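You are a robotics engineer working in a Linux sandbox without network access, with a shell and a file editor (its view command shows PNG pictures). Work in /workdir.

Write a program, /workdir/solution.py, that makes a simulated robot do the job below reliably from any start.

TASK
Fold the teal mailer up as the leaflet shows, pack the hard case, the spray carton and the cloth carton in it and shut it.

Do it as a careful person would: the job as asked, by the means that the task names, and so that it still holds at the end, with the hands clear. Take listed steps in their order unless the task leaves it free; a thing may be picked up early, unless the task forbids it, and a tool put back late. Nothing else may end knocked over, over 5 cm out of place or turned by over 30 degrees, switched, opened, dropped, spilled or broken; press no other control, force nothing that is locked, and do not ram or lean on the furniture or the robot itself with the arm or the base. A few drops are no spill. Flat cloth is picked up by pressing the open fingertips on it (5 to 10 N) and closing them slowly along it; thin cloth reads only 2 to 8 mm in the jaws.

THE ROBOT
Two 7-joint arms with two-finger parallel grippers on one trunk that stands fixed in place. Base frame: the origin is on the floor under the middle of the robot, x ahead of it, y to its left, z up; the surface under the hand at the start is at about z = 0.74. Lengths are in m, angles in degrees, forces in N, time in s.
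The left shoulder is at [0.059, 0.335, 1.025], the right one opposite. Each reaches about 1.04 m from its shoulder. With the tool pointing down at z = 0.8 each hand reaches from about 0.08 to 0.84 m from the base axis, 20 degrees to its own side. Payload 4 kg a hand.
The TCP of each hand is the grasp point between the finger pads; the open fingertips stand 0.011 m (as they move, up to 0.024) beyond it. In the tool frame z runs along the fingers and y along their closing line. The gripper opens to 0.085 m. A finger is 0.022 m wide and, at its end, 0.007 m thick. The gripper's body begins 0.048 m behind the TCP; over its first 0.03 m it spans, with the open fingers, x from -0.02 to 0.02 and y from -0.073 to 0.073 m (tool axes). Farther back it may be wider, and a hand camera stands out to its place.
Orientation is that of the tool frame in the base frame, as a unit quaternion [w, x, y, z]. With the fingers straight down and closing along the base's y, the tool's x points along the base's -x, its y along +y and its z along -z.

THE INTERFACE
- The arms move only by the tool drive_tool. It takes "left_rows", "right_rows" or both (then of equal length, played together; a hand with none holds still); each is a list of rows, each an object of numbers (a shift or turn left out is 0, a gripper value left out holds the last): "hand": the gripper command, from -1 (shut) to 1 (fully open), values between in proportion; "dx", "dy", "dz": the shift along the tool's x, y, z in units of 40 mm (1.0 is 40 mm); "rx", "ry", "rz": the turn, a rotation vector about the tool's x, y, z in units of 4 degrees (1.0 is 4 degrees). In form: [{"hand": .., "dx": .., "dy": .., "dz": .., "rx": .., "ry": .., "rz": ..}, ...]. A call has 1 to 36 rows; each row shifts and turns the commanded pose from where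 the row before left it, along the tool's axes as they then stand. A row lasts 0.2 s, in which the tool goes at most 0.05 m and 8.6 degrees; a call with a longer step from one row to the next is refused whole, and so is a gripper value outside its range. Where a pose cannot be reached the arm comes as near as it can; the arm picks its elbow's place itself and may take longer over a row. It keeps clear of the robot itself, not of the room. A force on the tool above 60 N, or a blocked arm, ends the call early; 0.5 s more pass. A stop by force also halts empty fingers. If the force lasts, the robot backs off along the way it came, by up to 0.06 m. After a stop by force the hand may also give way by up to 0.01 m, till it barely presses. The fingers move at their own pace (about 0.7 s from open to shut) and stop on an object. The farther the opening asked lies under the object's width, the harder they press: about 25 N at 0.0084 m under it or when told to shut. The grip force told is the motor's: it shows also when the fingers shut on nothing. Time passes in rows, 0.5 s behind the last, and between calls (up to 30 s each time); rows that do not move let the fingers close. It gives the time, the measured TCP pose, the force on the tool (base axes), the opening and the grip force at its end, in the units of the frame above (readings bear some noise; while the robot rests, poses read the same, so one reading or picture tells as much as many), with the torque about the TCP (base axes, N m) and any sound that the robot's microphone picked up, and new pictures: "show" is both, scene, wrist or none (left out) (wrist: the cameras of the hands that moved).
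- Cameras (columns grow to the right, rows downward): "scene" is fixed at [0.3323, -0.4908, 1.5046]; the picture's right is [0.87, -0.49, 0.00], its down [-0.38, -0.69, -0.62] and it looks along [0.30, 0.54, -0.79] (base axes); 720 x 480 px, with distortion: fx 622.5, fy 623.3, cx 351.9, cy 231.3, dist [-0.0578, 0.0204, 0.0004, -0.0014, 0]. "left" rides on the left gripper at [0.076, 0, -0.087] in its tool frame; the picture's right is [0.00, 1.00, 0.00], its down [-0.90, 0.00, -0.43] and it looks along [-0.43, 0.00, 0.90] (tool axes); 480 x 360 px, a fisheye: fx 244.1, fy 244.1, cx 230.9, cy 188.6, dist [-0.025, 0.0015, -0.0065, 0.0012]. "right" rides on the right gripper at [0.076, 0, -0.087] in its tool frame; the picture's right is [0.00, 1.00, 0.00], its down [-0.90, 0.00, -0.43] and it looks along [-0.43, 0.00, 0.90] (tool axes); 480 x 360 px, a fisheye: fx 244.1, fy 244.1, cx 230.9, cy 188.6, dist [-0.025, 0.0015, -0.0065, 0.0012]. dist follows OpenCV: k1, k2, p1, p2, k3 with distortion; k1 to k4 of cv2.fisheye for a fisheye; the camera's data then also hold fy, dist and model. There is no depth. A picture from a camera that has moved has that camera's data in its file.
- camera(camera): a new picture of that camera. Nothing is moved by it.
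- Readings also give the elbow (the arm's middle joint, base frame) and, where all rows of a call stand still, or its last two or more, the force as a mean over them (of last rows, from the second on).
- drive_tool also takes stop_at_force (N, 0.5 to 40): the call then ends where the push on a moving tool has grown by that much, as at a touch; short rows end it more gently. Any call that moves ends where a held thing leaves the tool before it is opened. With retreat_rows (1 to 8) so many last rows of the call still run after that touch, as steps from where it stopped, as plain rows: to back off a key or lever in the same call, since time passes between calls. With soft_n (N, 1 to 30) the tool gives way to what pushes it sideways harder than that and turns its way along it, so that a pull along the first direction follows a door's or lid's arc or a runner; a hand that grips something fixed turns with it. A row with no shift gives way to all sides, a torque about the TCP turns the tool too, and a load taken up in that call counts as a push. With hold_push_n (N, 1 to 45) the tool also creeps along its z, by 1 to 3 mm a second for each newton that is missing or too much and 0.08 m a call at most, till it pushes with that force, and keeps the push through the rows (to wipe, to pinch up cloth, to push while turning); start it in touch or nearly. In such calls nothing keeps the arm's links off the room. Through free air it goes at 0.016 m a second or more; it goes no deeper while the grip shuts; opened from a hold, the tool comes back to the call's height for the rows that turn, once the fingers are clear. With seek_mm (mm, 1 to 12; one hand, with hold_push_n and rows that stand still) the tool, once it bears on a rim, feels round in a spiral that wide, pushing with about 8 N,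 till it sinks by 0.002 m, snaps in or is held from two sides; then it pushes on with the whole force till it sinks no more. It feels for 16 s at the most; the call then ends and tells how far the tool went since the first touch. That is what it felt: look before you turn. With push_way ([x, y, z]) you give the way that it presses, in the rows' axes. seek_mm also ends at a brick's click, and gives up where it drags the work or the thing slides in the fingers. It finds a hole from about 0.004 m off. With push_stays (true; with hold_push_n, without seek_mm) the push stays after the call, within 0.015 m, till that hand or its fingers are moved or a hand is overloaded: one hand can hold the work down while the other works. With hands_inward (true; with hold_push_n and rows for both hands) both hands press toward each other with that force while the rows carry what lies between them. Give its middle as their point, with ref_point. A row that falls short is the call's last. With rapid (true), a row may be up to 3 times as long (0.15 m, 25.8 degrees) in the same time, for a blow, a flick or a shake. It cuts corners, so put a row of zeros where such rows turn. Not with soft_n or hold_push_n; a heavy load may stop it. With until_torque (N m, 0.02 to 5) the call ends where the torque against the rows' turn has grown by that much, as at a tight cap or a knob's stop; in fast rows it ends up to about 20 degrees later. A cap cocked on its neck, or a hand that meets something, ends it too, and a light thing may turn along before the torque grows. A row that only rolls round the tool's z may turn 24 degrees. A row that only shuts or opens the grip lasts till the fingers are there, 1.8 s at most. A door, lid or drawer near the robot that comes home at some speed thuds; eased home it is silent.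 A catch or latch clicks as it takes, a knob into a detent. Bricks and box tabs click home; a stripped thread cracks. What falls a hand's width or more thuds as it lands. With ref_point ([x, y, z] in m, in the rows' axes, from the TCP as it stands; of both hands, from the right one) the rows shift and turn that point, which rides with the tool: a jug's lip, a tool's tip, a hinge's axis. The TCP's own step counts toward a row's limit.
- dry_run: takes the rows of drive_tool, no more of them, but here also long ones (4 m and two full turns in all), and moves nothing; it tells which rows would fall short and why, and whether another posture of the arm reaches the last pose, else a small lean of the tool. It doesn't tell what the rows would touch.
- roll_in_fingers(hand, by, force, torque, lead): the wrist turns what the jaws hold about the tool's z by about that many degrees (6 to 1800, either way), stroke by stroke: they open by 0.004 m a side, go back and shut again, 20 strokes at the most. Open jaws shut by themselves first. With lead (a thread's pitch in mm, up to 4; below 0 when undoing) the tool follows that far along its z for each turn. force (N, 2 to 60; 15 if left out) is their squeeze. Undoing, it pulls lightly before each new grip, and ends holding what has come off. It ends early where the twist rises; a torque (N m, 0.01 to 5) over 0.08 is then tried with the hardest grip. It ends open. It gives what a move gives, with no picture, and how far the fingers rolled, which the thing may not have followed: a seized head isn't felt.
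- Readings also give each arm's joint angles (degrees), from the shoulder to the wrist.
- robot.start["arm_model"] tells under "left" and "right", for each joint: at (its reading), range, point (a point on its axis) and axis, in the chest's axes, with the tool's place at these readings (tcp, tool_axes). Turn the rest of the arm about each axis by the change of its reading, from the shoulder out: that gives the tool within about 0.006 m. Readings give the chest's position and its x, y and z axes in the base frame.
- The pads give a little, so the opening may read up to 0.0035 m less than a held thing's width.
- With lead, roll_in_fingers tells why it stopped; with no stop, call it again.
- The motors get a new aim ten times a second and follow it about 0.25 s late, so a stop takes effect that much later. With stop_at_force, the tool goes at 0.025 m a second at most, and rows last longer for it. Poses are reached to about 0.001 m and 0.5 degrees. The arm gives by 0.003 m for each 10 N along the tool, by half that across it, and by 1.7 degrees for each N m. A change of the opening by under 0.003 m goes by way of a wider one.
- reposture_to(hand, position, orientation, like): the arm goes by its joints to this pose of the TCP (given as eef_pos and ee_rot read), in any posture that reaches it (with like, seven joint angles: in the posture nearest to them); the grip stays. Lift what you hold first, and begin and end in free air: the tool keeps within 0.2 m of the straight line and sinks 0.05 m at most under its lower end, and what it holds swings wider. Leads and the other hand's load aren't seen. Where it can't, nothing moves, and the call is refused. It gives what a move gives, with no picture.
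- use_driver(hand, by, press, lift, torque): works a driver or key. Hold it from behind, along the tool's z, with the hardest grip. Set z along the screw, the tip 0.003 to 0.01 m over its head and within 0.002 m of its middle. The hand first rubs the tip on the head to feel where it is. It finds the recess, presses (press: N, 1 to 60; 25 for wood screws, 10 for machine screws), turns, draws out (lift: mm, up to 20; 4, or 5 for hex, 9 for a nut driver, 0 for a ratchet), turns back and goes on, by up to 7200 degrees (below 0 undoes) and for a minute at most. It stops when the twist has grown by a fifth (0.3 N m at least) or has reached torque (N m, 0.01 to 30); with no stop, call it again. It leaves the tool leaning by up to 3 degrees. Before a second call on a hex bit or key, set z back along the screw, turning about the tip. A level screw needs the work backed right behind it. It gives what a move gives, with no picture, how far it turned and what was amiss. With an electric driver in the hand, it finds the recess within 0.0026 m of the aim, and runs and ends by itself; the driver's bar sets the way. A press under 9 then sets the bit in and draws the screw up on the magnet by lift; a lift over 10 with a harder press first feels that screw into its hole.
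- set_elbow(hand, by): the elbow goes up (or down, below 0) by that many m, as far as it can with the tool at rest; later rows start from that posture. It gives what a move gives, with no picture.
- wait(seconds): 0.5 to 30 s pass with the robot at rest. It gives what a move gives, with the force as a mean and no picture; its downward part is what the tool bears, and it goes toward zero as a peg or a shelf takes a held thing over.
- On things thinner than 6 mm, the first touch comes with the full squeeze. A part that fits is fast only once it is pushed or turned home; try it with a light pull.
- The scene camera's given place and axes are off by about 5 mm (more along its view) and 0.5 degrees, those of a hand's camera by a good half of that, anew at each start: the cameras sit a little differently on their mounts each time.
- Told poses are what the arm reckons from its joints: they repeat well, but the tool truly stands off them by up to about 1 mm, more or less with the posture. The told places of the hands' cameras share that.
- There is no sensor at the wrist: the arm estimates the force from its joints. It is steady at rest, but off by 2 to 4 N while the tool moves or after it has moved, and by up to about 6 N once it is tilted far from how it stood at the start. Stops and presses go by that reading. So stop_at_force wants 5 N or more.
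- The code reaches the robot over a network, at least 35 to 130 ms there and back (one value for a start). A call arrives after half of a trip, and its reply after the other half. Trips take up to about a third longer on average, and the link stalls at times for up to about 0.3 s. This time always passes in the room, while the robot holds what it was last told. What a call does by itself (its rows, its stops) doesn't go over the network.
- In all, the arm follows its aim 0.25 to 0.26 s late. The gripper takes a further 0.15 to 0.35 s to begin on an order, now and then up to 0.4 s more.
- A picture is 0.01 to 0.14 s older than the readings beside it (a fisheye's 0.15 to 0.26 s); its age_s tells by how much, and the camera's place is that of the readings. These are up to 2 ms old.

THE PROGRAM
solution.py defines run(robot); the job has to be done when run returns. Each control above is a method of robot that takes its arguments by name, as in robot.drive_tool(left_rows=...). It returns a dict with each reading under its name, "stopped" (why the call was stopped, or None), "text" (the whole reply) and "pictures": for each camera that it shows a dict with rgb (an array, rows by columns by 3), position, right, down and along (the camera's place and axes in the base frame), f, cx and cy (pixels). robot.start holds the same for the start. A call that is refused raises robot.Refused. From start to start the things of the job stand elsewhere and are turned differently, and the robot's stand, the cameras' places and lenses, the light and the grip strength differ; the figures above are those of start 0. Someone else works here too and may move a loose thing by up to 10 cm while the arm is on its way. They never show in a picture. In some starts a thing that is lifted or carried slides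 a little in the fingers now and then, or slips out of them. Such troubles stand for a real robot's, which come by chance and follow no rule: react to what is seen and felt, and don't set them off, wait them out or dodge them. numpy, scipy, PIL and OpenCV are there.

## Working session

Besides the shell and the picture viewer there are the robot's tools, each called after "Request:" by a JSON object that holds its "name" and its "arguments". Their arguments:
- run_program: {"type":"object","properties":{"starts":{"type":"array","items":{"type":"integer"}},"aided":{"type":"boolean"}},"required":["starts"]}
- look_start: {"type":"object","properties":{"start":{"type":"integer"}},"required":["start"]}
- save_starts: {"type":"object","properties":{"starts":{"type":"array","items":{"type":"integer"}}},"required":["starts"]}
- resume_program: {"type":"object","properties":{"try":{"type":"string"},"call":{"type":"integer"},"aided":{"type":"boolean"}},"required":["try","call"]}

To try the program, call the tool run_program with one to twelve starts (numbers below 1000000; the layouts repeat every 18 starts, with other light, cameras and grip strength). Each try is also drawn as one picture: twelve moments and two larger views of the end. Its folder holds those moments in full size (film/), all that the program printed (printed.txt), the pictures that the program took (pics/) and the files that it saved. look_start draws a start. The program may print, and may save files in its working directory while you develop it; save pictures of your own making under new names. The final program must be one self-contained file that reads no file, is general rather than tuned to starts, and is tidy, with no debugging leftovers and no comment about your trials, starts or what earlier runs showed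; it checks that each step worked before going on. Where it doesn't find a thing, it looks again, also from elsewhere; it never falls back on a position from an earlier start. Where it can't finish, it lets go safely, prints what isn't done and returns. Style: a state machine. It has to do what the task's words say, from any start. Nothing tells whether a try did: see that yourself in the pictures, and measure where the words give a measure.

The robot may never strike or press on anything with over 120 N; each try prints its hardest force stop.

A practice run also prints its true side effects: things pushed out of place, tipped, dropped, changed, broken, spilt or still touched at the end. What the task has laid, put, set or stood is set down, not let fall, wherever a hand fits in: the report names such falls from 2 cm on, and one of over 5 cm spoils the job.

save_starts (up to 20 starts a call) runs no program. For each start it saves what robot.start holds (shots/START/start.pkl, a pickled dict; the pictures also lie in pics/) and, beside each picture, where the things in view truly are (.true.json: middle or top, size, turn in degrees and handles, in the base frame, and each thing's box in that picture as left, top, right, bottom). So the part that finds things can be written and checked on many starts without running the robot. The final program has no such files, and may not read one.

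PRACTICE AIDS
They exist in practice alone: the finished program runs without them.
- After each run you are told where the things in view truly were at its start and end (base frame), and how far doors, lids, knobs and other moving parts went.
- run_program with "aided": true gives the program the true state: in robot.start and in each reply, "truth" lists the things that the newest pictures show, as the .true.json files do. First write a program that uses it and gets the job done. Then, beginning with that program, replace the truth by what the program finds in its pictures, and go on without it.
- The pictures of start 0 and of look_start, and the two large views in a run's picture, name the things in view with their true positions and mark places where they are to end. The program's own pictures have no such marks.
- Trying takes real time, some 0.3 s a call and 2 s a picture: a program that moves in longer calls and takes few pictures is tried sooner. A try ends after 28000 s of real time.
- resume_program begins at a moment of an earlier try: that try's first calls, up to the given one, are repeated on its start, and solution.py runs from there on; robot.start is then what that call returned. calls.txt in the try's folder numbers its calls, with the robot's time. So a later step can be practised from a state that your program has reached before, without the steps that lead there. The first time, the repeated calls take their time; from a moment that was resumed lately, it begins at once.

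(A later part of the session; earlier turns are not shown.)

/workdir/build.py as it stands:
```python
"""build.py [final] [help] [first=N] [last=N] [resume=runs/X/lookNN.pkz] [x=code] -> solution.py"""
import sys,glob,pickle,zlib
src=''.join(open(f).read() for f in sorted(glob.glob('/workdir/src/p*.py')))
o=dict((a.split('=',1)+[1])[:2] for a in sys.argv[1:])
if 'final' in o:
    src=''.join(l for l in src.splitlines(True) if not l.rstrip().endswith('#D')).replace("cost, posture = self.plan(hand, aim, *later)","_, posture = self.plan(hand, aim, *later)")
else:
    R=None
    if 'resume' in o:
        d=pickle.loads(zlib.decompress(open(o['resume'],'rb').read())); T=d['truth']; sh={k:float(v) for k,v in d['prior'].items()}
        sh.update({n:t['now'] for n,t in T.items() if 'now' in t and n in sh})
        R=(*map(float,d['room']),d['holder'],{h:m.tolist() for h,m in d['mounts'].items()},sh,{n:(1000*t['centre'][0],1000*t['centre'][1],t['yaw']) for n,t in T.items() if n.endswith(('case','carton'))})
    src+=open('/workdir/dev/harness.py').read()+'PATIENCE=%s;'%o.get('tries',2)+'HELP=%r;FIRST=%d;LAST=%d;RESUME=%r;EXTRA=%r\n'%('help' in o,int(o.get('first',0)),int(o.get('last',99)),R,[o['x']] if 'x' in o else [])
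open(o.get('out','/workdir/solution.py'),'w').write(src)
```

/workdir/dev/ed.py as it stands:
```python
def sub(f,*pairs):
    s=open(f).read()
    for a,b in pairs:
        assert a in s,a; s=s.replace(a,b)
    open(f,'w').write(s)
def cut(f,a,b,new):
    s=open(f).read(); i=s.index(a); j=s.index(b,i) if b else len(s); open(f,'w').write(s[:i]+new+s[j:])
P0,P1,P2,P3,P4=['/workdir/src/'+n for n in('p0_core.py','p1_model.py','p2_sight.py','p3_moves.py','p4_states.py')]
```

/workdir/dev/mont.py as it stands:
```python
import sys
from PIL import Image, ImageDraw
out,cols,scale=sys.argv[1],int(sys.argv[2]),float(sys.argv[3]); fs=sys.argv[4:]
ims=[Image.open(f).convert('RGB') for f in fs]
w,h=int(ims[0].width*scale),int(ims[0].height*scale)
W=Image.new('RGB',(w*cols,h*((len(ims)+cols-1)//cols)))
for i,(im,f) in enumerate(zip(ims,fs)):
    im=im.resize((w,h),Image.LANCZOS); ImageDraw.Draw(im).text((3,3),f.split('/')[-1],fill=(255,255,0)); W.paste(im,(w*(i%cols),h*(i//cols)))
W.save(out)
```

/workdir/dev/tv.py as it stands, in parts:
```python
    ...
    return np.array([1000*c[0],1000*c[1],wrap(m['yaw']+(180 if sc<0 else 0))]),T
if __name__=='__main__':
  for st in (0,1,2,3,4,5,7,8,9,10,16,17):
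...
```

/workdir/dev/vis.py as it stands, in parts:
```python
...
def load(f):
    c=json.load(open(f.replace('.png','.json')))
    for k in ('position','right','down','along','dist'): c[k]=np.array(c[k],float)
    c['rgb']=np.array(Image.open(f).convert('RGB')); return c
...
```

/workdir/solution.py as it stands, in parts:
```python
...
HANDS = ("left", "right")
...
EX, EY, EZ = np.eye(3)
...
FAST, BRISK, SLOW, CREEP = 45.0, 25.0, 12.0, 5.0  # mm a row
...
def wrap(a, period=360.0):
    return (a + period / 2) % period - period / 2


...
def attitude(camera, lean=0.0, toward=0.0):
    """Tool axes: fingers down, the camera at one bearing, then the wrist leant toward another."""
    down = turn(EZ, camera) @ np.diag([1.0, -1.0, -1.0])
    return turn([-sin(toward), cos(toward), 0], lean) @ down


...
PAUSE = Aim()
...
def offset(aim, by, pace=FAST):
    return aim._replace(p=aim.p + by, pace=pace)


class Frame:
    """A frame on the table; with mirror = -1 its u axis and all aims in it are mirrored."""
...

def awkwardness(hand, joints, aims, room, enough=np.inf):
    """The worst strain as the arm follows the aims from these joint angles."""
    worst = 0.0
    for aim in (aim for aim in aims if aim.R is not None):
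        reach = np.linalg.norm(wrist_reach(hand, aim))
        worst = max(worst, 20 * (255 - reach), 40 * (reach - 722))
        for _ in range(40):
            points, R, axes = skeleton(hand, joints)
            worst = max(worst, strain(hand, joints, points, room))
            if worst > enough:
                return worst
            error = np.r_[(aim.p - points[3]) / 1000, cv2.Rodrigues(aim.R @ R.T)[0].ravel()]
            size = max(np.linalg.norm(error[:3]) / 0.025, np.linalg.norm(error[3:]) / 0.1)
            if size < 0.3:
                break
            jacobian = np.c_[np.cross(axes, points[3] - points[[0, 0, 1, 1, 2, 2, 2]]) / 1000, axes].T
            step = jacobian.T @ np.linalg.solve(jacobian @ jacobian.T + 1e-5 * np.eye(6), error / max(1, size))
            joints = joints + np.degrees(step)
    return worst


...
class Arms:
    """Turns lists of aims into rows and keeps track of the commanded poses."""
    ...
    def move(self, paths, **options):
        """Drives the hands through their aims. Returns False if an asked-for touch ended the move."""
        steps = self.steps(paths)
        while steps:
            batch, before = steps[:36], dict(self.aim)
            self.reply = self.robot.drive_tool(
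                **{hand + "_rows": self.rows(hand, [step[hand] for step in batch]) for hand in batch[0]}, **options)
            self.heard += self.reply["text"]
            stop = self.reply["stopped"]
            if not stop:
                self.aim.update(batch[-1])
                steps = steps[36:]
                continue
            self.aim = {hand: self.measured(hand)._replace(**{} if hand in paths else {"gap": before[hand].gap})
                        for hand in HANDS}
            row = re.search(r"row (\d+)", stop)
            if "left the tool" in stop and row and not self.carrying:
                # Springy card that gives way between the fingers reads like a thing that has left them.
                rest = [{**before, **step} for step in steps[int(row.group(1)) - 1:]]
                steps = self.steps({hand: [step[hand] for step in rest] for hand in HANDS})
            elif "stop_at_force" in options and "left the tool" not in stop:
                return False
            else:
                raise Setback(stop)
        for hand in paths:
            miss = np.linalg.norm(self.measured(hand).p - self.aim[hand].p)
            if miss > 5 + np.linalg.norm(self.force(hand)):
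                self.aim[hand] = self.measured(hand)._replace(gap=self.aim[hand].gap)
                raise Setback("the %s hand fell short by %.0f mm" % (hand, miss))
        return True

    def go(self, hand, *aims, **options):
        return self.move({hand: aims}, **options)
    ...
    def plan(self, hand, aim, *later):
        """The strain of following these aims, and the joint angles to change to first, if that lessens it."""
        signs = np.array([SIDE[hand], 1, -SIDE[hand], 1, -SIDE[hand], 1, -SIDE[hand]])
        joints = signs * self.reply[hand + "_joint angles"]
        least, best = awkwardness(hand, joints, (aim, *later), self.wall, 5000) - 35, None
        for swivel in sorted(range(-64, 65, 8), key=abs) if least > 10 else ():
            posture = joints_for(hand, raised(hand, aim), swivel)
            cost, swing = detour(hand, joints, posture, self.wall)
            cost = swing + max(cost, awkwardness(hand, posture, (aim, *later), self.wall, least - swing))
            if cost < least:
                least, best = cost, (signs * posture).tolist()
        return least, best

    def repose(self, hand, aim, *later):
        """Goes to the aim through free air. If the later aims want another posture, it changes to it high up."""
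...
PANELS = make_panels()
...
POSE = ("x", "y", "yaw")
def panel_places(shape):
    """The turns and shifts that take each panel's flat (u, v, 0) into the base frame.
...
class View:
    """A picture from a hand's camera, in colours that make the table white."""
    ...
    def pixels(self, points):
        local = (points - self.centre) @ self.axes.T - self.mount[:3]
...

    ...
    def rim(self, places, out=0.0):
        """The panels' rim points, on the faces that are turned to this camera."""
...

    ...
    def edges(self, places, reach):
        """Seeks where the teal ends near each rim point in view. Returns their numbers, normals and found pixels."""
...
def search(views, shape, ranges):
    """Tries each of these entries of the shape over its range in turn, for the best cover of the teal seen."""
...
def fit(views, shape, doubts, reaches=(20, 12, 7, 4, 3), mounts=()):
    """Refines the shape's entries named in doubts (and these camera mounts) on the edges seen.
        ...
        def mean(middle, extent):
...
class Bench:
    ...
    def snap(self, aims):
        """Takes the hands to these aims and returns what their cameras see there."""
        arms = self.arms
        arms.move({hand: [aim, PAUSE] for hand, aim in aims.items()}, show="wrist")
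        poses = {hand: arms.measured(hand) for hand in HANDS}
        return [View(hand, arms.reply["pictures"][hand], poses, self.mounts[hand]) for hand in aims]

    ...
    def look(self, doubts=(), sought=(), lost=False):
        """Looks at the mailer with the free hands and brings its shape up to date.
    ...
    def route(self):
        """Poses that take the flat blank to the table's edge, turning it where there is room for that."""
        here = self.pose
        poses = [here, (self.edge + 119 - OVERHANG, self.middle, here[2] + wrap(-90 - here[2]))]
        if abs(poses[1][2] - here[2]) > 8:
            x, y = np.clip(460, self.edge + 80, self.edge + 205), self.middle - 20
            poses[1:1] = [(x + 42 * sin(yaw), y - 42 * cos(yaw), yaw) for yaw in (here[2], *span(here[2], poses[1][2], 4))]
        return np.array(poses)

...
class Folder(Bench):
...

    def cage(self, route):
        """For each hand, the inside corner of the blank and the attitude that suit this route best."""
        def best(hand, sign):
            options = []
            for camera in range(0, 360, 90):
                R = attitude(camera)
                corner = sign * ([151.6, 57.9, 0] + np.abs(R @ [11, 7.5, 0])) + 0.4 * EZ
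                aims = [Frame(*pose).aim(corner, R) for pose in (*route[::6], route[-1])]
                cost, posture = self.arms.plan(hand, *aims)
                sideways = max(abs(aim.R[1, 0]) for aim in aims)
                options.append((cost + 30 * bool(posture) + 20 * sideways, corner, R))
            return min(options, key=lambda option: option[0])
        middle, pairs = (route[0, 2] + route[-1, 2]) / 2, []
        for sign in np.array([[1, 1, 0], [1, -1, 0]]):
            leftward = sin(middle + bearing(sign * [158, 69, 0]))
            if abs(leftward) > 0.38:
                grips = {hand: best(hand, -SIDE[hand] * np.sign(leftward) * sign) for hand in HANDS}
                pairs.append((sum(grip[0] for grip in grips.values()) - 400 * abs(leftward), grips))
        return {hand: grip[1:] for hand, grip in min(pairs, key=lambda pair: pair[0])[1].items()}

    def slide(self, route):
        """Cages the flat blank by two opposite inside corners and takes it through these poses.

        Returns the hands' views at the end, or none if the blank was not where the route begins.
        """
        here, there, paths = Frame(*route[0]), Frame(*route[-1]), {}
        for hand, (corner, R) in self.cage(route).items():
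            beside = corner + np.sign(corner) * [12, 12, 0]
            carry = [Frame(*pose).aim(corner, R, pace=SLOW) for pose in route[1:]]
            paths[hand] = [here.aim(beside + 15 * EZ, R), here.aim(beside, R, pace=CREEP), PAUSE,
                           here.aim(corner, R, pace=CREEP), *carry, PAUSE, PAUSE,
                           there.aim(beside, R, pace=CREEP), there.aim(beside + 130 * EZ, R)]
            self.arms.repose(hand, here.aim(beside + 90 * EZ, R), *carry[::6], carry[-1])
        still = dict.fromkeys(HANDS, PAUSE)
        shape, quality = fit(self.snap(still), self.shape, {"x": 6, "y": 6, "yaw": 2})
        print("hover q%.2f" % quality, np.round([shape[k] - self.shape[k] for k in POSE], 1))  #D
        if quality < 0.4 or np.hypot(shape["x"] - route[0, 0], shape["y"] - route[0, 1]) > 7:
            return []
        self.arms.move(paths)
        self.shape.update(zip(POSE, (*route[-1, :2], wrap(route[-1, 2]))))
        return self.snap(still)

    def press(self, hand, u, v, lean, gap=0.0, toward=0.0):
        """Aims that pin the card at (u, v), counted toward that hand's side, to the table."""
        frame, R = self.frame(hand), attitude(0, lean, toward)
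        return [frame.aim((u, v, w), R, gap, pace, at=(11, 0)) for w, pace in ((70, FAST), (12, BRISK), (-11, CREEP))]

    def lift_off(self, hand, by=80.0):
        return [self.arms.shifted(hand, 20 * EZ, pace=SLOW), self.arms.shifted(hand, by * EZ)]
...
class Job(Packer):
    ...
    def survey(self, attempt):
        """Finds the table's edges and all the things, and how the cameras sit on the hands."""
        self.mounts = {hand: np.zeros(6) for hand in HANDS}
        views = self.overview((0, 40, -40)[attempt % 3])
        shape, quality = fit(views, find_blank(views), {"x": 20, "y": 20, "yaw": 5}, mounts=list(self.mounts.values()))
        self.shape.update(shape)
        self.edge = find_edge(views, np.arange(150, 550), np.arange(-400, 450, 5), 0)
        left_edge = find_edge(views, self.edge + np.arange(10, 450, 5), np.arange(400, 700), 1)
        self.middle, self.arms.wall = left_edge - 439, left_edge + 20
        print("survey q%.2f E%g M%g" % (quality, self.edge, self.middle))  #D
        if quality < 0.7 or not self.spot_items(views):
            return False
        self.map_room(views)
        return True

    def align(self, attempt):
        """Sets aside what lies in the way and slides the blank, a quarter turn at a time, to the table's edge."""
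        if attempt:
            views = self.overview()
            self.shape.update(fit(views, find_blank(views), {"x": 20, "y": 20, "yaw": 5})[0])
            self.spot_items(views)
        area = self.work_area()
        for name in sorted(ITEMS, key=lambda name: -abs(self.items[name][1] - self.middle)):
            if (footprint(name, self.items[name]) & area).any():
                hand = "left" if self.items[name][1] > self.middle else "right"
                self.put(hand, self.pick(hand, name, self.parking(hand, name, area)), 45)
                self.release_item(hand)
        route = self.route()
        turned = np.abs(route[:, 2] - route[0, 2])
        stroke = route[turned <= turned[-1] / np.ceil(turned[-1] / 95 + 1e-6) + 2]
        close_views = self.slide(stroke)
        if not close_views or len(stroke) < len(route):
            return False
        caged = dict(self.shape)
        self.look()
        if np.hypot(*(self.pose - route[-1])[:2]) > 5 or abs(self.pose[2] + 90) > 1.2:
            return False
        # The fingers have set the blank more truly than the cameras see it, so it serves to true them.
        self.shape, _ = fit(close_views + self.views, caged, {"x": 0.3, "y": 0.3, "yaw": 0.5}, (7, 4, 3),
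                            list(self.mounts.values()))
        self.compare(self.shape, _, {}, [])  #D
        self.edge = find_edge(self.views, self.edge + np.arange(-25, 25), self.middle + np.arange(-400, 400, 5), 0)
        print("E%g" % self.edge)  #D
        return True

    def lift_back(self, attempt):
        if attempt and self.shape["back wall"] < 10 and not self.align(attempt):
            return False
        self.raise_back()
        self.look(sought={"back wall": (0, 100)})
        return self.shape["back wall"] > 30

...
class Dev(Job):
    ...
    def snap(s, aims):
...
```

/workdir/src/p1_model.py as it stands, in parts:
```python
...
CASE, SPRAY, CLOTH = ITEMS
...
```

View /tmp/m.png

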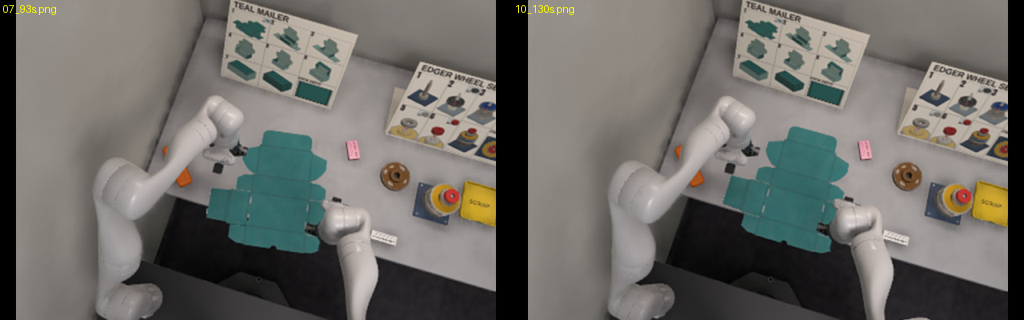

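```bash
cd /workdir && tr '\n' ';' < runs/052_start6/calls.txt | sed 's/ s drive_tool//g'; ls runs/052_start6/pics | grep left.png | tr '\n' ' '; python3 - <<'E'
import pickle,zlib,json,glob,numpy as np
for n in (2,3):
    d=pickle.loads(zlib.decompress(open('runs/052_start6/look%02d.pkz'%n,'rb').read())); print(d['reply']['left_joint angles'],d['reply']['right_joint angles'])
for f in sorted(glob.glob('runs/052_start6/pics/*left.json')):
    d=json.load(open(f)); print(f[-13:],np.round(d['position'],3),np.round(d['right'],2),d.get('t'))
print(pickle.load(open('shots/6/start.pkl','rb'))['arm_model']['left']['range'])
E
```

```text
1 3.0;2 6.1;3 10.5;4 11.5;5 13.1;6 14.9;7 16.5;8 18.6;9 21.2;10 23.5;11 25.5;12 28.7;13 29.8;14 37.7;15 38.8;16 39.8;17 41.9;18 46.0;19 49.2;20 52.2;21 54.0;22 55.0;23 63.0;24 65.4;25 67.1;26 69.3;27 73.5;28 76.7;29 82.2;30 84.2;31 85.2;32 93.0;33 94.0;34 96.9;35 97.0 s camera;36 99.8;37 100.6;38 106.8 s reposture_to;39 108.1;40 111.2;41 115.1;42 120.9;43 122.9;44 123.9;45 130.2;46 131.2;47 134.1;48 134.2 s camera;000_left.png 001_left.png 002_left.png 018_left.png 022_left.png 023_left.png 024_left.png 026_left.png 030_left.png 034_left.png 035_left.png 037_left.png 038_left.png 043_left.png 046_left.png 047_left.png 054_left.png 055_left.png 060_left.png 063_left.png 064_left.png [17.0, -9.9, -16.1, 128.0, 17.6, 40.8, -44.8] [25.0, -2.2, -23.4, 121.3, 25.6, 45.5, -64.1]
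[34.4, -9.9, -1.5, 128.3, 22.0, 42.1, -49.9] [52.4, -2.5, 2.8, 121.7, 26.8, 46.4, -65.5]
000_left.json [0.492 0.265 1.059] [0. 1. 0.] None
001_left.json [0.5   0.204 1.171] [-1. -0. -0.] None
002_left.json [0.515 0.24  1.186] [ 0. -1. -0.] None
018_left.json [0.652 0.198 0.941] [ 0.28 -0.96  0.  ] None
022_left.json [0.632 0.21  0.981] [ 0. -1.  0.] None
023_left.json [0.39  0.209 1.122] [ 0. -1. -0.] None
024_left.json [0.5   0.203 1.17 ] [-1.  0.  0.] None
026_left.json [0.515 0.24  1.186] [-0. -1. -0.] None
030_left.json [0.544 0.213 0.94 ] [ 0.46 -0.89 -0.  ] None
034_left.json [0.633 0.21  0.981] [ 0. -1. -0.] None
035_left.json [0.39  0.209 1.122] [ 0. -1.  0.] None
037_left.json [0.501 0.204 1.17 ] [-1.  0.  0.] None
038_left.json [0.516 0.24  1.186] [-0. -1. -0.] None
043_left.json [0.406 0.163 0.94 ] [-0.31  0.95  0.  ] None
046_left.json [0.48 0.21 0.98] [-0.  1.  0.] None
047_left.json [0.438 0.263 1.042] [0.95 0.22 0.22] None
054_left.json [0.501 0.204 1.171] [-1. -0.  0.] None
055_left.json [0.516 0.241 1.186] [-0. -1.  0.] None
060_left.json [0.422 0.179 0.941] [-0.14  0.99  0.01] None
063_left.json [0.48 0.21 0.98] [-0.  1. -0.] None
064_left.json [0.437 0.261 1.043] [0.95 0.22 0.22] None
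[[-175.0, 175.0], [-126.0, 126.0], [-175.0, 175.0], [2.0, 145.0], [-175.0, 175.0], [-117.0, 117.0], [-175.0, 175.0]]
```

```bash
cd /workdir && python3 build.py help first=99 x="print(a.reply['text'][:1300]); print(a.robot.dry_run(right_rows=[dict(dz=-1.)],left_rows=[dict(dz=-1.)])['text'][:600])"; sed -n 20,27p runs/052_start1/calls.txt | tr '\n' ';'
```

```text
20 44.0 s drive_tool;21 46.1 s drive_tool;22 49.0 s drive_tool;23 50.0 s drive_tool;24 56.5 s drive_tool;25 57.5 s drive_tool;26 62.1 s drive_tool;27 62.3 s camera;
```

Request:
{"name": "resume_program", "arguments": {"try": "052_start1", "call": 26, "aided": true}}

```text
start 1: the program ran to its end; ended at 62 s after 1 calls; force stops 0; side effects: none; picture: runs/056_start1/film.png
truly, at the start (base frame, m): teal mailer middle [0.423, 0.081, 0.741], turned -90.0 degrees; hard case middle [0.364, 0.371, 0.757], turned 36.0 degrees; teal mailer inside top [0.427, 0.081, 0.743], turned -90.0 degrees; spray carton middle [0.346, -0.208, 0.751], turned -154.0 degrees; cloth carton middle [0.519, -0.213, 0.749], turned -80.0 degrees; worn wheel middle [0.528, -0.345, 0.754], turned -50.0 degrees; teal mailer left inner wall middle [0.424, 0.285, 0.741], turned to 0.0 degrees (shut 90.0, open 0.0); teal mailer left wall top middle [0.424, 0.25, 0.741], turned to 0.0 degrees (shut 90.0, open 0.0); teal mailer left outer wall middle [0.424, 0.216, 0.741], turned to -0.0 degrees (shut 90.0, open 0.0); teal mailer right inner wall middle [0.423, -0.124, 0.741], turned to 0.0 degrees (shut 90.0, open 0.0); teal mailer left back ear middle [0.51, 0.205, 0.741], turned to 0.0 degrees (shut 90.0, open 0.0); hand nut middle [0.473, -0.49, 0.878], turned -90.0 degrees; clamp flange middle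 [0.473, -0.49, 0.859], turned -90.0 degrees; teal mailer right wall top middle [0.423, -0.089, 0.741], turned to 0.0 degrees (shut 90.0, open 0.0); teal mailer right back ear middle [0.51, -0.045, 0.741], turned to 0.0 degrees (shut 90.0, open 0.0); new wheel middle [0.473, -0.49, 0.84], turned -90.0 degrees
truly, at the end (base frame, m): teal mailer middle [0.326, 0.04, 0.742], turned -89.0 degrees; hard case middle [0.364, 0.371, 0.757], turned 36.0 degrees; teal mailer inside top [0.33, 0.04, 0.743], turned -89.0 degrees; spray carton middle [0.345, -0.344, 0.751], turned -89.0 degrees; cloth carton middle [0.415, -0.318, 0.749], turned 0.0 degrees; teal mailer right wall top middle [0.328, -0.13, 0.742], turned to 0.0 degrees (shut 90.0, open 0.0); teal mailer left wall top middle [0.324, 0.209, 0.742], turned to 0.0 degrees (shut 90.0, open 0.0); teal mailer right inner wall middle [0.329, -0.164, 0.742], turned to 0.0 degrees (shut 90.0, open 0.0); teal mailer right outer wall middle [0.328, -0.095, 0.742], turned to 0.0 degrees (shut 90.0, open 0.0); teal mailer left outer wall middle [0.324, 0.175, 0.742], turned to 0.0 degrees (shut 90.0, open 0.0); teal mailer left inner wall middle [0.323, 0.244, 0.742], turned to 0.0 degrees (shut 90.0, open 0.0); teal mailer right front ear middle [0.241, -0.086, 0.742], turned to 0.3 degrees (shut 90.0, open 0.0); teal mailer left back ear middle [0.411, 0.166, 0.742], turned to 0.2 degrees (shut 90.0, open 0.0); teal mailer left front ear middle [0.238, 0.163, 0.742], turned to 0.0 degrees (shut 90.0, open 0.0); teal mailer right back ear middle [0.414, -0.084, 0.742], turned to 0.0 degrees (shut 90.0, open 0.0); teal mailer left lid wing middle [0.499, 0.157, 0.742], turned to 0.1 degrees (shut 90.0, open 0.0)
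truly, parts that move: teal mailer left inner wall turns from 90 (shut) to 0 (open) degrees: 0 at the start, 0 to 0 on the way, 0 at the end; teal mailer left wall top turns from 90 (shut) to 0 (open) degrees: 0 at the start, 0 to 0 on the way, 0 at the end; teal mailer left outer wall turns from 90 (shut) to 0 (open) degrees: -0 at the start, -0 to -0 on the way, 0 at the end; teal mailer right inner wall turns from 90 (shut) to 0 (open) degrees: 0 at the start, 0 to 0 on the way, 0 at the end; teal mailer left back ear turns from 90 (shut) to 0 (open) degrees: 0 at the start, 0 to 0.2 on the way, 0.2 at the end; teal mailer right wall top turns from 90 (shut) to 0 (open) degrees: 0 at the start, 0 to 0 on the way, 0 at the end; teal mailer right back ear turns from 90 (shut) to 0 (open) degrees: 0 at the start, 0 to 0 on the way, 0 at the end; teal mailer left lid wing turns from 90 (shut) to 0 (open) degrees: 0 at the start, 0 to 0.1 on the way, 0.1 at the end
t: 62.1
left_eef_pos: [0.3348, 0.2085, 0.9851]
left_ee_rot: [-0.001, 0.985, -0.001, 0.175]
left_ft_force: [2.9, -1.4, 0.8]
left_ft_torque: [0.12, 0.42, -0.23]
left_gripper_width: 0.0
left_finger_force: 26.8
left_joint angles: [29.3, -8.0, -5.3, 129.7, 15.7, 42.6, -44.8]
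left_elbow: [0.0111, 0.364, 1.4409]
right_eef_pos: [0.296, -0.1306, 0.9814]
right_ee_rot: [-0.002, 0.897, -0.39, 0.207]
right_ft_force: [-1.2, -0.2, -0.3]
right_ft_torque: [0.01, -0.15, 0.08]
right_gripper_width: 0.0
right_finger_force: 26.1
right_joint angles: [10.1, 61.0, -116.4, 121.2, 59.6, 117.5, 175.5]
right_elbow: [0.422, -0.28, 1.2342]
right hand out of reach, approached as far as the arm can: row 17 (row 17: joint 6, 7 at its end (1 is at the shoulder); short by 0.005 m and 5.0 degrees)
left joints allow a turn about the tool's z of: [230.0, -140.0]
right joints allow a turn about the tool's z of: [360.0, 0.0]
chest position: [-0.0003, -0.0001, 1.0251]
chest axes: [[1.0, 0.0, 0.0], [0.0, 1.0, 0.0], [0.0, 0.0, 1.0]]
right hand would fall short: row 1 (row 1: joint 6, 7 at its end (1 is at the shoulder); short by 0.021 m and 0.0 degrees; another posture of the arm reaches the last pose)
The mailer is folded, packed and shut.
```

```bash
cd /workdir && python3 - <<'E'
import sys,re; sys.path.insert(0,'dev')
from ed import *
sub(P0,('''def awkwardness(hand, joints, aims, room, enough=np.inf):
    """The worst strain as the arm follows the aims from these joint angles."""
    worst = 0.0
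    for aim in (aim for aim in aims if aim.R is not None):
''','''def awkwardness(hand, joints, aims, room, enough=np.inf):
    """The worst strain as the arm follows the aims, with these joint angles at the first."""
    worst, aims = 0.0, [aim for aim in aims if aim.R is not None]
    for aim in (between(a, b, share) for a, b in zip(aims, aims[1:]) for share in (0.5, 1)):
'''),
("awkwardness(hand, joints, (aim, *later), self.wall, 5000)","awkwardness(hand, joints, (self.aim[hand], aim, *later), self.wall, 5000)"),
("awkwardness(hand, posture, (aim, *later),","awkwardness(hand, posture, (aim, aim, *later),"),
('''            stop = self.reply["stopped"]
''','''            stop = self.reply["stopped"] or "".join(re.findall(r".*out of reach.*", self.reply["text"]))
'''))
cut(P0,"        for hand in paths:\n            miss =","        return True\n\n    def go","")
cut(P3,"    def cage(self, route):","        middle, pairs =",'''    def cage(self, route):
        """For each hand, the inside corner of the blank and the attitude that suit this route best."""
        def best(hand, sign):
            options = []
            for camera in range(0, 360, 90):
                R = attitude(camera)
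                corner = sign * ([153.8, 57.9, 0] + np.abs(R @ [11, 7.5, 0]))
                aims = [Frame(*pose).aim(corner, R) for pose in (*route[::6], route[-1])]
                cost, posture = self.arms.plan(hand, *aims)
                backward, overhang = np.max([(-aim.R[0, 0], self.edge - aim.p[0]) for aim in aims], axis=0)
                options.append((cost + 30 * bool(posture) + 20 * backward + max(0, overhang), corner, R))
            return min(options, key=lambda option: option[0])
''')
cut(P3,"    def slide(self, route):","    def press(",'''    def slide(self, route):
        """Cages the flat blank by two opposite inside corners and takes it through these poses.

        Tells whether the blank still lay where the route begins.
        """
        def on_table(pose, spot, R, pace):
            # A fingertip that does not bear on the table climbs on to the card.
            aim = Frame(*pose).aim(spot, R)
            return offset(aim, np.interp(aim.p[0] - self.edge, [-2, 8], [0, -2.5]) * EZ, pace)
        paths = {}
        for hand, (corner, R) in self.cage(route).items():
            beside = corner + np.sign(corner) * [10, 12, 0]
            # The last turn is made the way that takes up the cage's slack.
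            poses = [*route[1:-1], *(route[-1] + angle * np.sign(corner[0] * corner[1]) * EZ for angle in (5, -0.5))]
            carry = [on_table(pose, corner, R, SLOW) for pose in poses]
            down, up = on_table(route[0], beside, R, CREEP), on_table(route[-1], beside, R, CREEP)
            paths[hand] = [offset(down, 15 * EZ), down, PAUSE, on_table(route[0], corner, R, CREEP), *carry,
                           PAUSE, PAUSE, up, offset(up, 130 * EZ)]
            self.arms.repose(hand, offset(down, 90 * EZ), *carry[::6], carry[-1])
        shape, quality = fit(self.snap(dict.fromkeys(HANDS, PAUSE)), self.shape, {"x": 6, "y": 6, "yaw": 2})
        print("hover q%.2f" % quality, np.round([shape[k] - self.shape[k] for k in POSE], 1))  #D
        if quality < 0.35 or np.hypot(shape["x"] - route[0, 0], shape["y"] - route[0, 1]) > 7:
            return False
        self.arms.move(paths)
        self.shape.update(zip(POSE, (*route[-1, :2], wrap(route[-1, 2]))))
        return True

''')
cut(P4,"        close_views = self.slide","    def lift_back",'''        if not self.slide(stroke) or len(stroke) < len(route):
            return False
        self.look()
        return np.all(np.abs(wrap(self.pose - route[-1])) < (6, 15, 2))

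''')
sub(P3,("x, y = np.clip(460, self.edge + 80, self.edge + 205), self.middle - 20","x, y = np.clip(470, self.edge + 130, self.edge + 205), self.middle - 20"))
sub(P4,("np.arange(-400, 450, 5), 0)","np.arange(-400, 450, 5), 0) + 1.5"))
E
python3 build.py help
cat > dev/lk.py <<'E'
"""helpers for the lookNN.pkz dumps; main: lk.py files... -> /tmp/m.png (green truth, red fit)"""
import sys,pickle,zlib,glob; sys.path[:0]=['/workdir','/workdir/dev']
from solution import *
class RB: pass
def load(f):
    d=pickle.loads(zlib.decompress(open(f,'rb').read())); rb=RB(); rb.start=r=d['reply']; a=Arms(rb)
    d['views']=[View(h,r['pictures'][h],a.aim,d['mounts'][h]) for h in HANDS if h in r['pictures']]
    T=d['truth']; t=dict(d['prior']); t.update({n:v['now'] for n,v in T.items() if 'now' in v and n in PANELS}); m=T.get('teal mailer')
    if m: t.update(x=1000*m['centre'][0],y=1000*m['centre'][1],yaw=t['yaw']+wrap(m['yaw']-t['yaw'],180))
    d['t']=t; return d
def draw(v,shapes,z=2,edges=None):
    P=[v.pixels(v.rim(panel_places(s))) for s in shapes]; c=P[0].mean(0); x0,y0=np.clip(c-[160,120],0,[160,120]).astype(int)
    im=cv2.resize(np.ascontiguousarray(v.lens['rgb'][y0:y0+240,x0:x0+320]),None,fx=z,fy=z,interpolation=cv2.INTER_CUBIC)
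    im=(255*(im/255.)**.7).astype(np.uint8); Z=lambda p:np.round(((p-[x0,y0]+.5)*z-.5)*8).astype(np.int32)
    for p,col in zip(P,((255,255,0),(255,0,0))):
        for q in Z(p): cv2.circle(im,tuple(q.tolist()),4,col,-1,cv2.LINE_AA,3)
    if edges:
        pl=panel_places(edges); i,n,f=v.edges(pl,3); p=v.pixels(v.rim(pl)[i])
        for a,b in zip(p,f): cv2.circle(im,tuple(Z(a).tolist()),14,(255,255,255) if np.linalg.norm(a-b)<1.2 else (255,0,255),1,cv2.LINE_AA,3)
    return im
def sheet(ims,cols=2):
    ims=ims+[0*ims[0]]*(-len(ims)%cols); cv2.imwrite('/tmp/m.png',np.vstack([np.hstack(ims[i:i+cols]) for i in range(0,len(ims),cols)])[...,::-1])
if __name__=='__main__':
    ims=[]
    for f in sys.argv[1:]:
        d=load(f); s,q=fit(d['views'],search(d['views'],d['prior'],2*d['ranges']),d['doubts'])
        ims+=[draw(v,[d['t'],s],edges=s) for v in d['views']]
    sheet(ims)
E
python3 dev/lk.py runs/052_start0/look{11,12,13,22,30}.pkz
```

```text
(no output)
```

View /tmp/m.png

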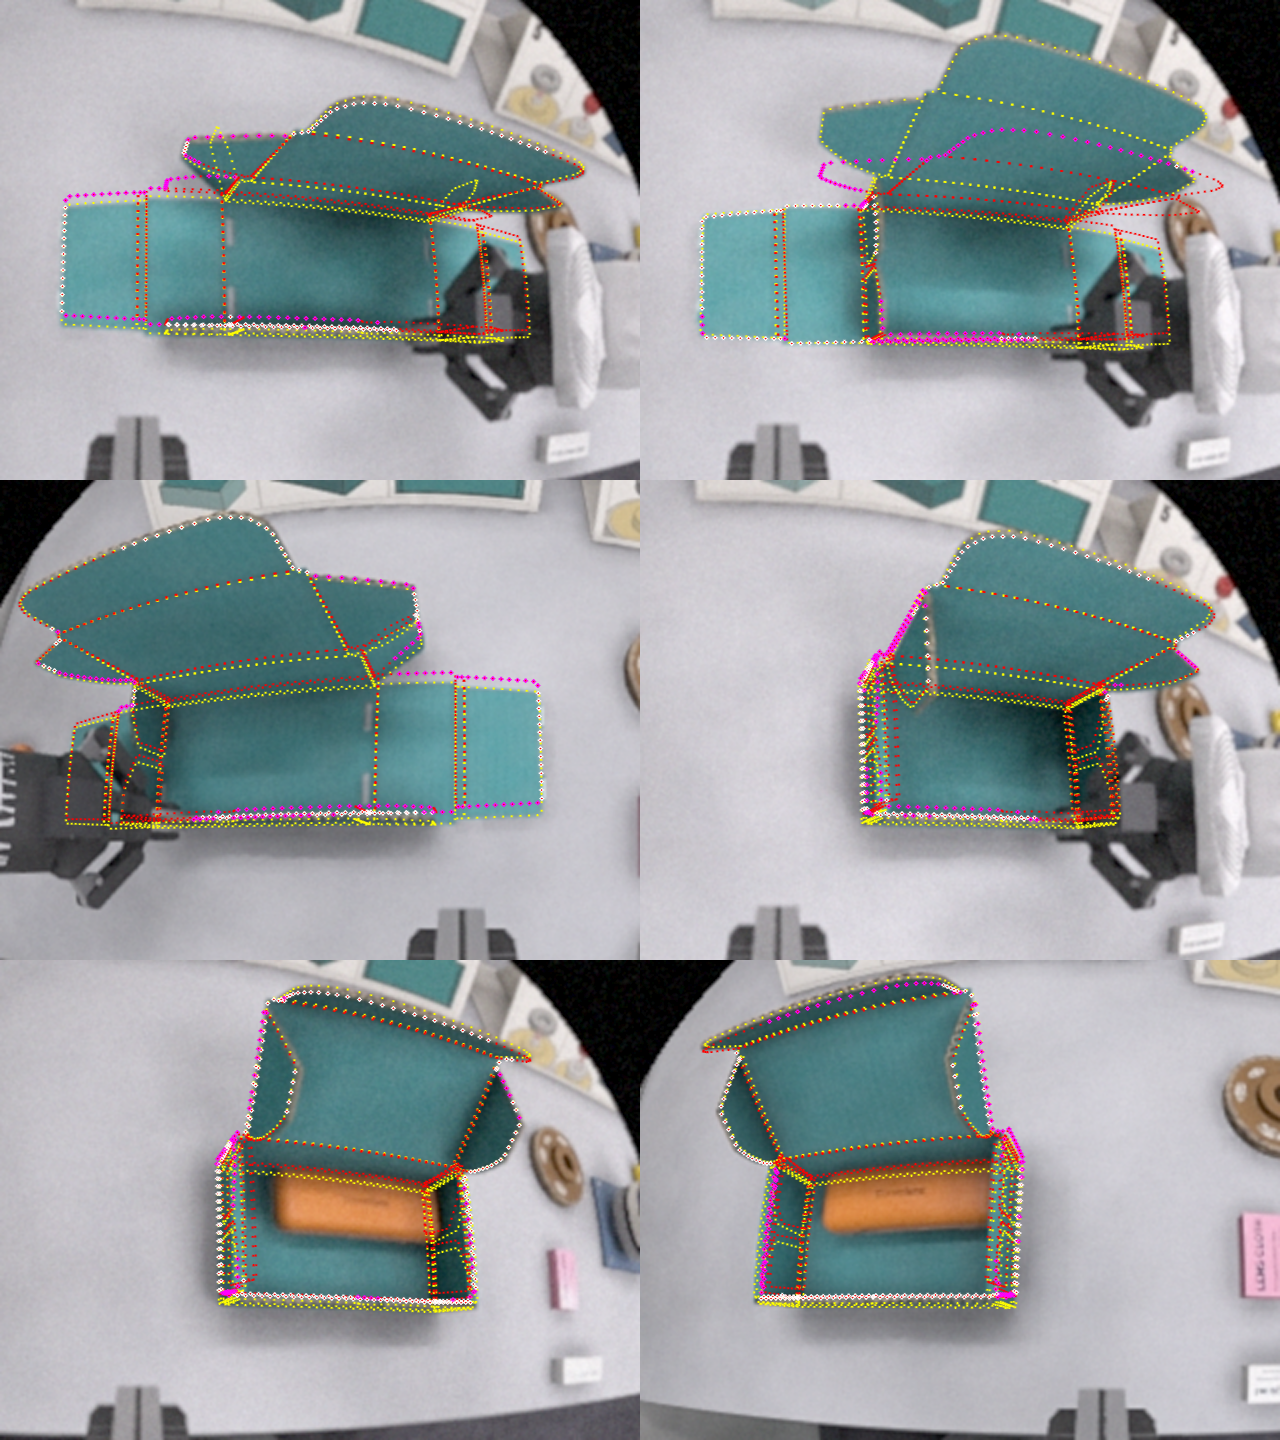

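```bash
cd /workdir && python3 - <<'E'
import sys; sys.path.insert(0,'dev')
from lk import *
import json
for n in (26,28,30,33,36):
    d=load('runs/052_start0/look%02d.pkz'%n); T=d['truth']; print(n,d['reply']['t'],[(k[:4],T[k]['centre'],T[k]['yaw'],T[k]['tilt']) for k in ('teal mailer',CASE)])
E
awk '$2>700 && $2<760' runs/052_start0/calls.txt | tr '\n' ';' | sed 's/ s drive_tool//g'; ls runs/052_start0/pics | grep png | tail -52 | head -20 | tr '\n' ' '
```

```text
26 702.8 [('teal', [0.457, -0.015, 0.741], -89.0, 0), ('hard', [0.52, 0.393, 0.757], -90.0, 0)]
28 734.9 [('teal', [0.458, -0.02, 0.741], -91.0, 0), ('hard', [0.461, -0.017, 0.76], -89.0, 0)]
30 757.3 [('teal', [0.458, -0.02, 0.741], -91.0, 0), ('hard', [0.487, -0.036, 0.76], -91.0, 0)]
33 780.1 [('teal', [0.458, -0.02, 0.741], -91.0, 0), ('hard', [0.487, -0.036, 0.76], -91.0, 0)]
36 803.4 [('teal', [0.458, -0.02, 0.741], -91.0, 0), ('hard', [0.487, -0.036, 0.76], -91.0, 0)]
275 702.8;276 704.2;277 713.5 s reposture_to;278 714.6;279 715.6;280 717.3;281 719.1;282 720.6;283 725.8;284 729.5;285 731.7;286 734.9;287 738.5;288 741.1;289 741.9;290 744.7 s reposture_to;291 746.8;292 749.8;293 749.8 s camera;294 752.1;295 754.1;296 757.3;275_right.png 277_left.png 278_right.png 279_left.png 283_left.png 284_right.png 286_left.png 287_right.png 288_left.png 299_right.png 304_right.png 305_left.png 307_right.png 308_left.png 309_right.png 312_right.png 314_right.png 315_scene.png 317_right.png 318_scene.png 
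```

```bash
cd /workdir && python3 - <<'E'
import json,glob,numpy as np
for f in sorted(glob.glob('runs/052_start0/pics/*left.json'))[-14:]:
    d=json.load(open(f)); print(f[-13:-10],np.round(d['position'],2),end='; ')
E
ls runs/052_start0/film | tr '\n' ' '
```

```text
288 [0.42 0.1  1.12]; 305 [0.4  0.14 0.86]; 308 [0.4  0.14 0.86]; 321 [0.37 0.15 1.12]; 325 [0.52 0.32 1.  ]; 333 [0.37 0.15 1.12]; 340 [ 0.49 -0.02  0.88]; 343 [0.37 0.15 1.12]; 353 [0.37 0.15 1.12]; 362 [0.37 0.15 1.12]; 382 [0.39 0.16 0.86]; 386 [0.37 0.15 1.12]; 405 [0.37 0.16 0.85]; 413 [0.35 0.15 1.12]; 00_0s.png 01_35s.png 02_60s.png 03_107s.png 04_157s.png 05_236s.png 06_300s.png 07_423s.png 08_594s.png 09_732s.png 10_813s.png 11_915s.png 
```

```bash
cd /workdir && python3 dev/mont.py /tmp/m.png 3 0.9 runs/052_start0/pics/{333,340,343}_left.png
```

```text
(no output)
```

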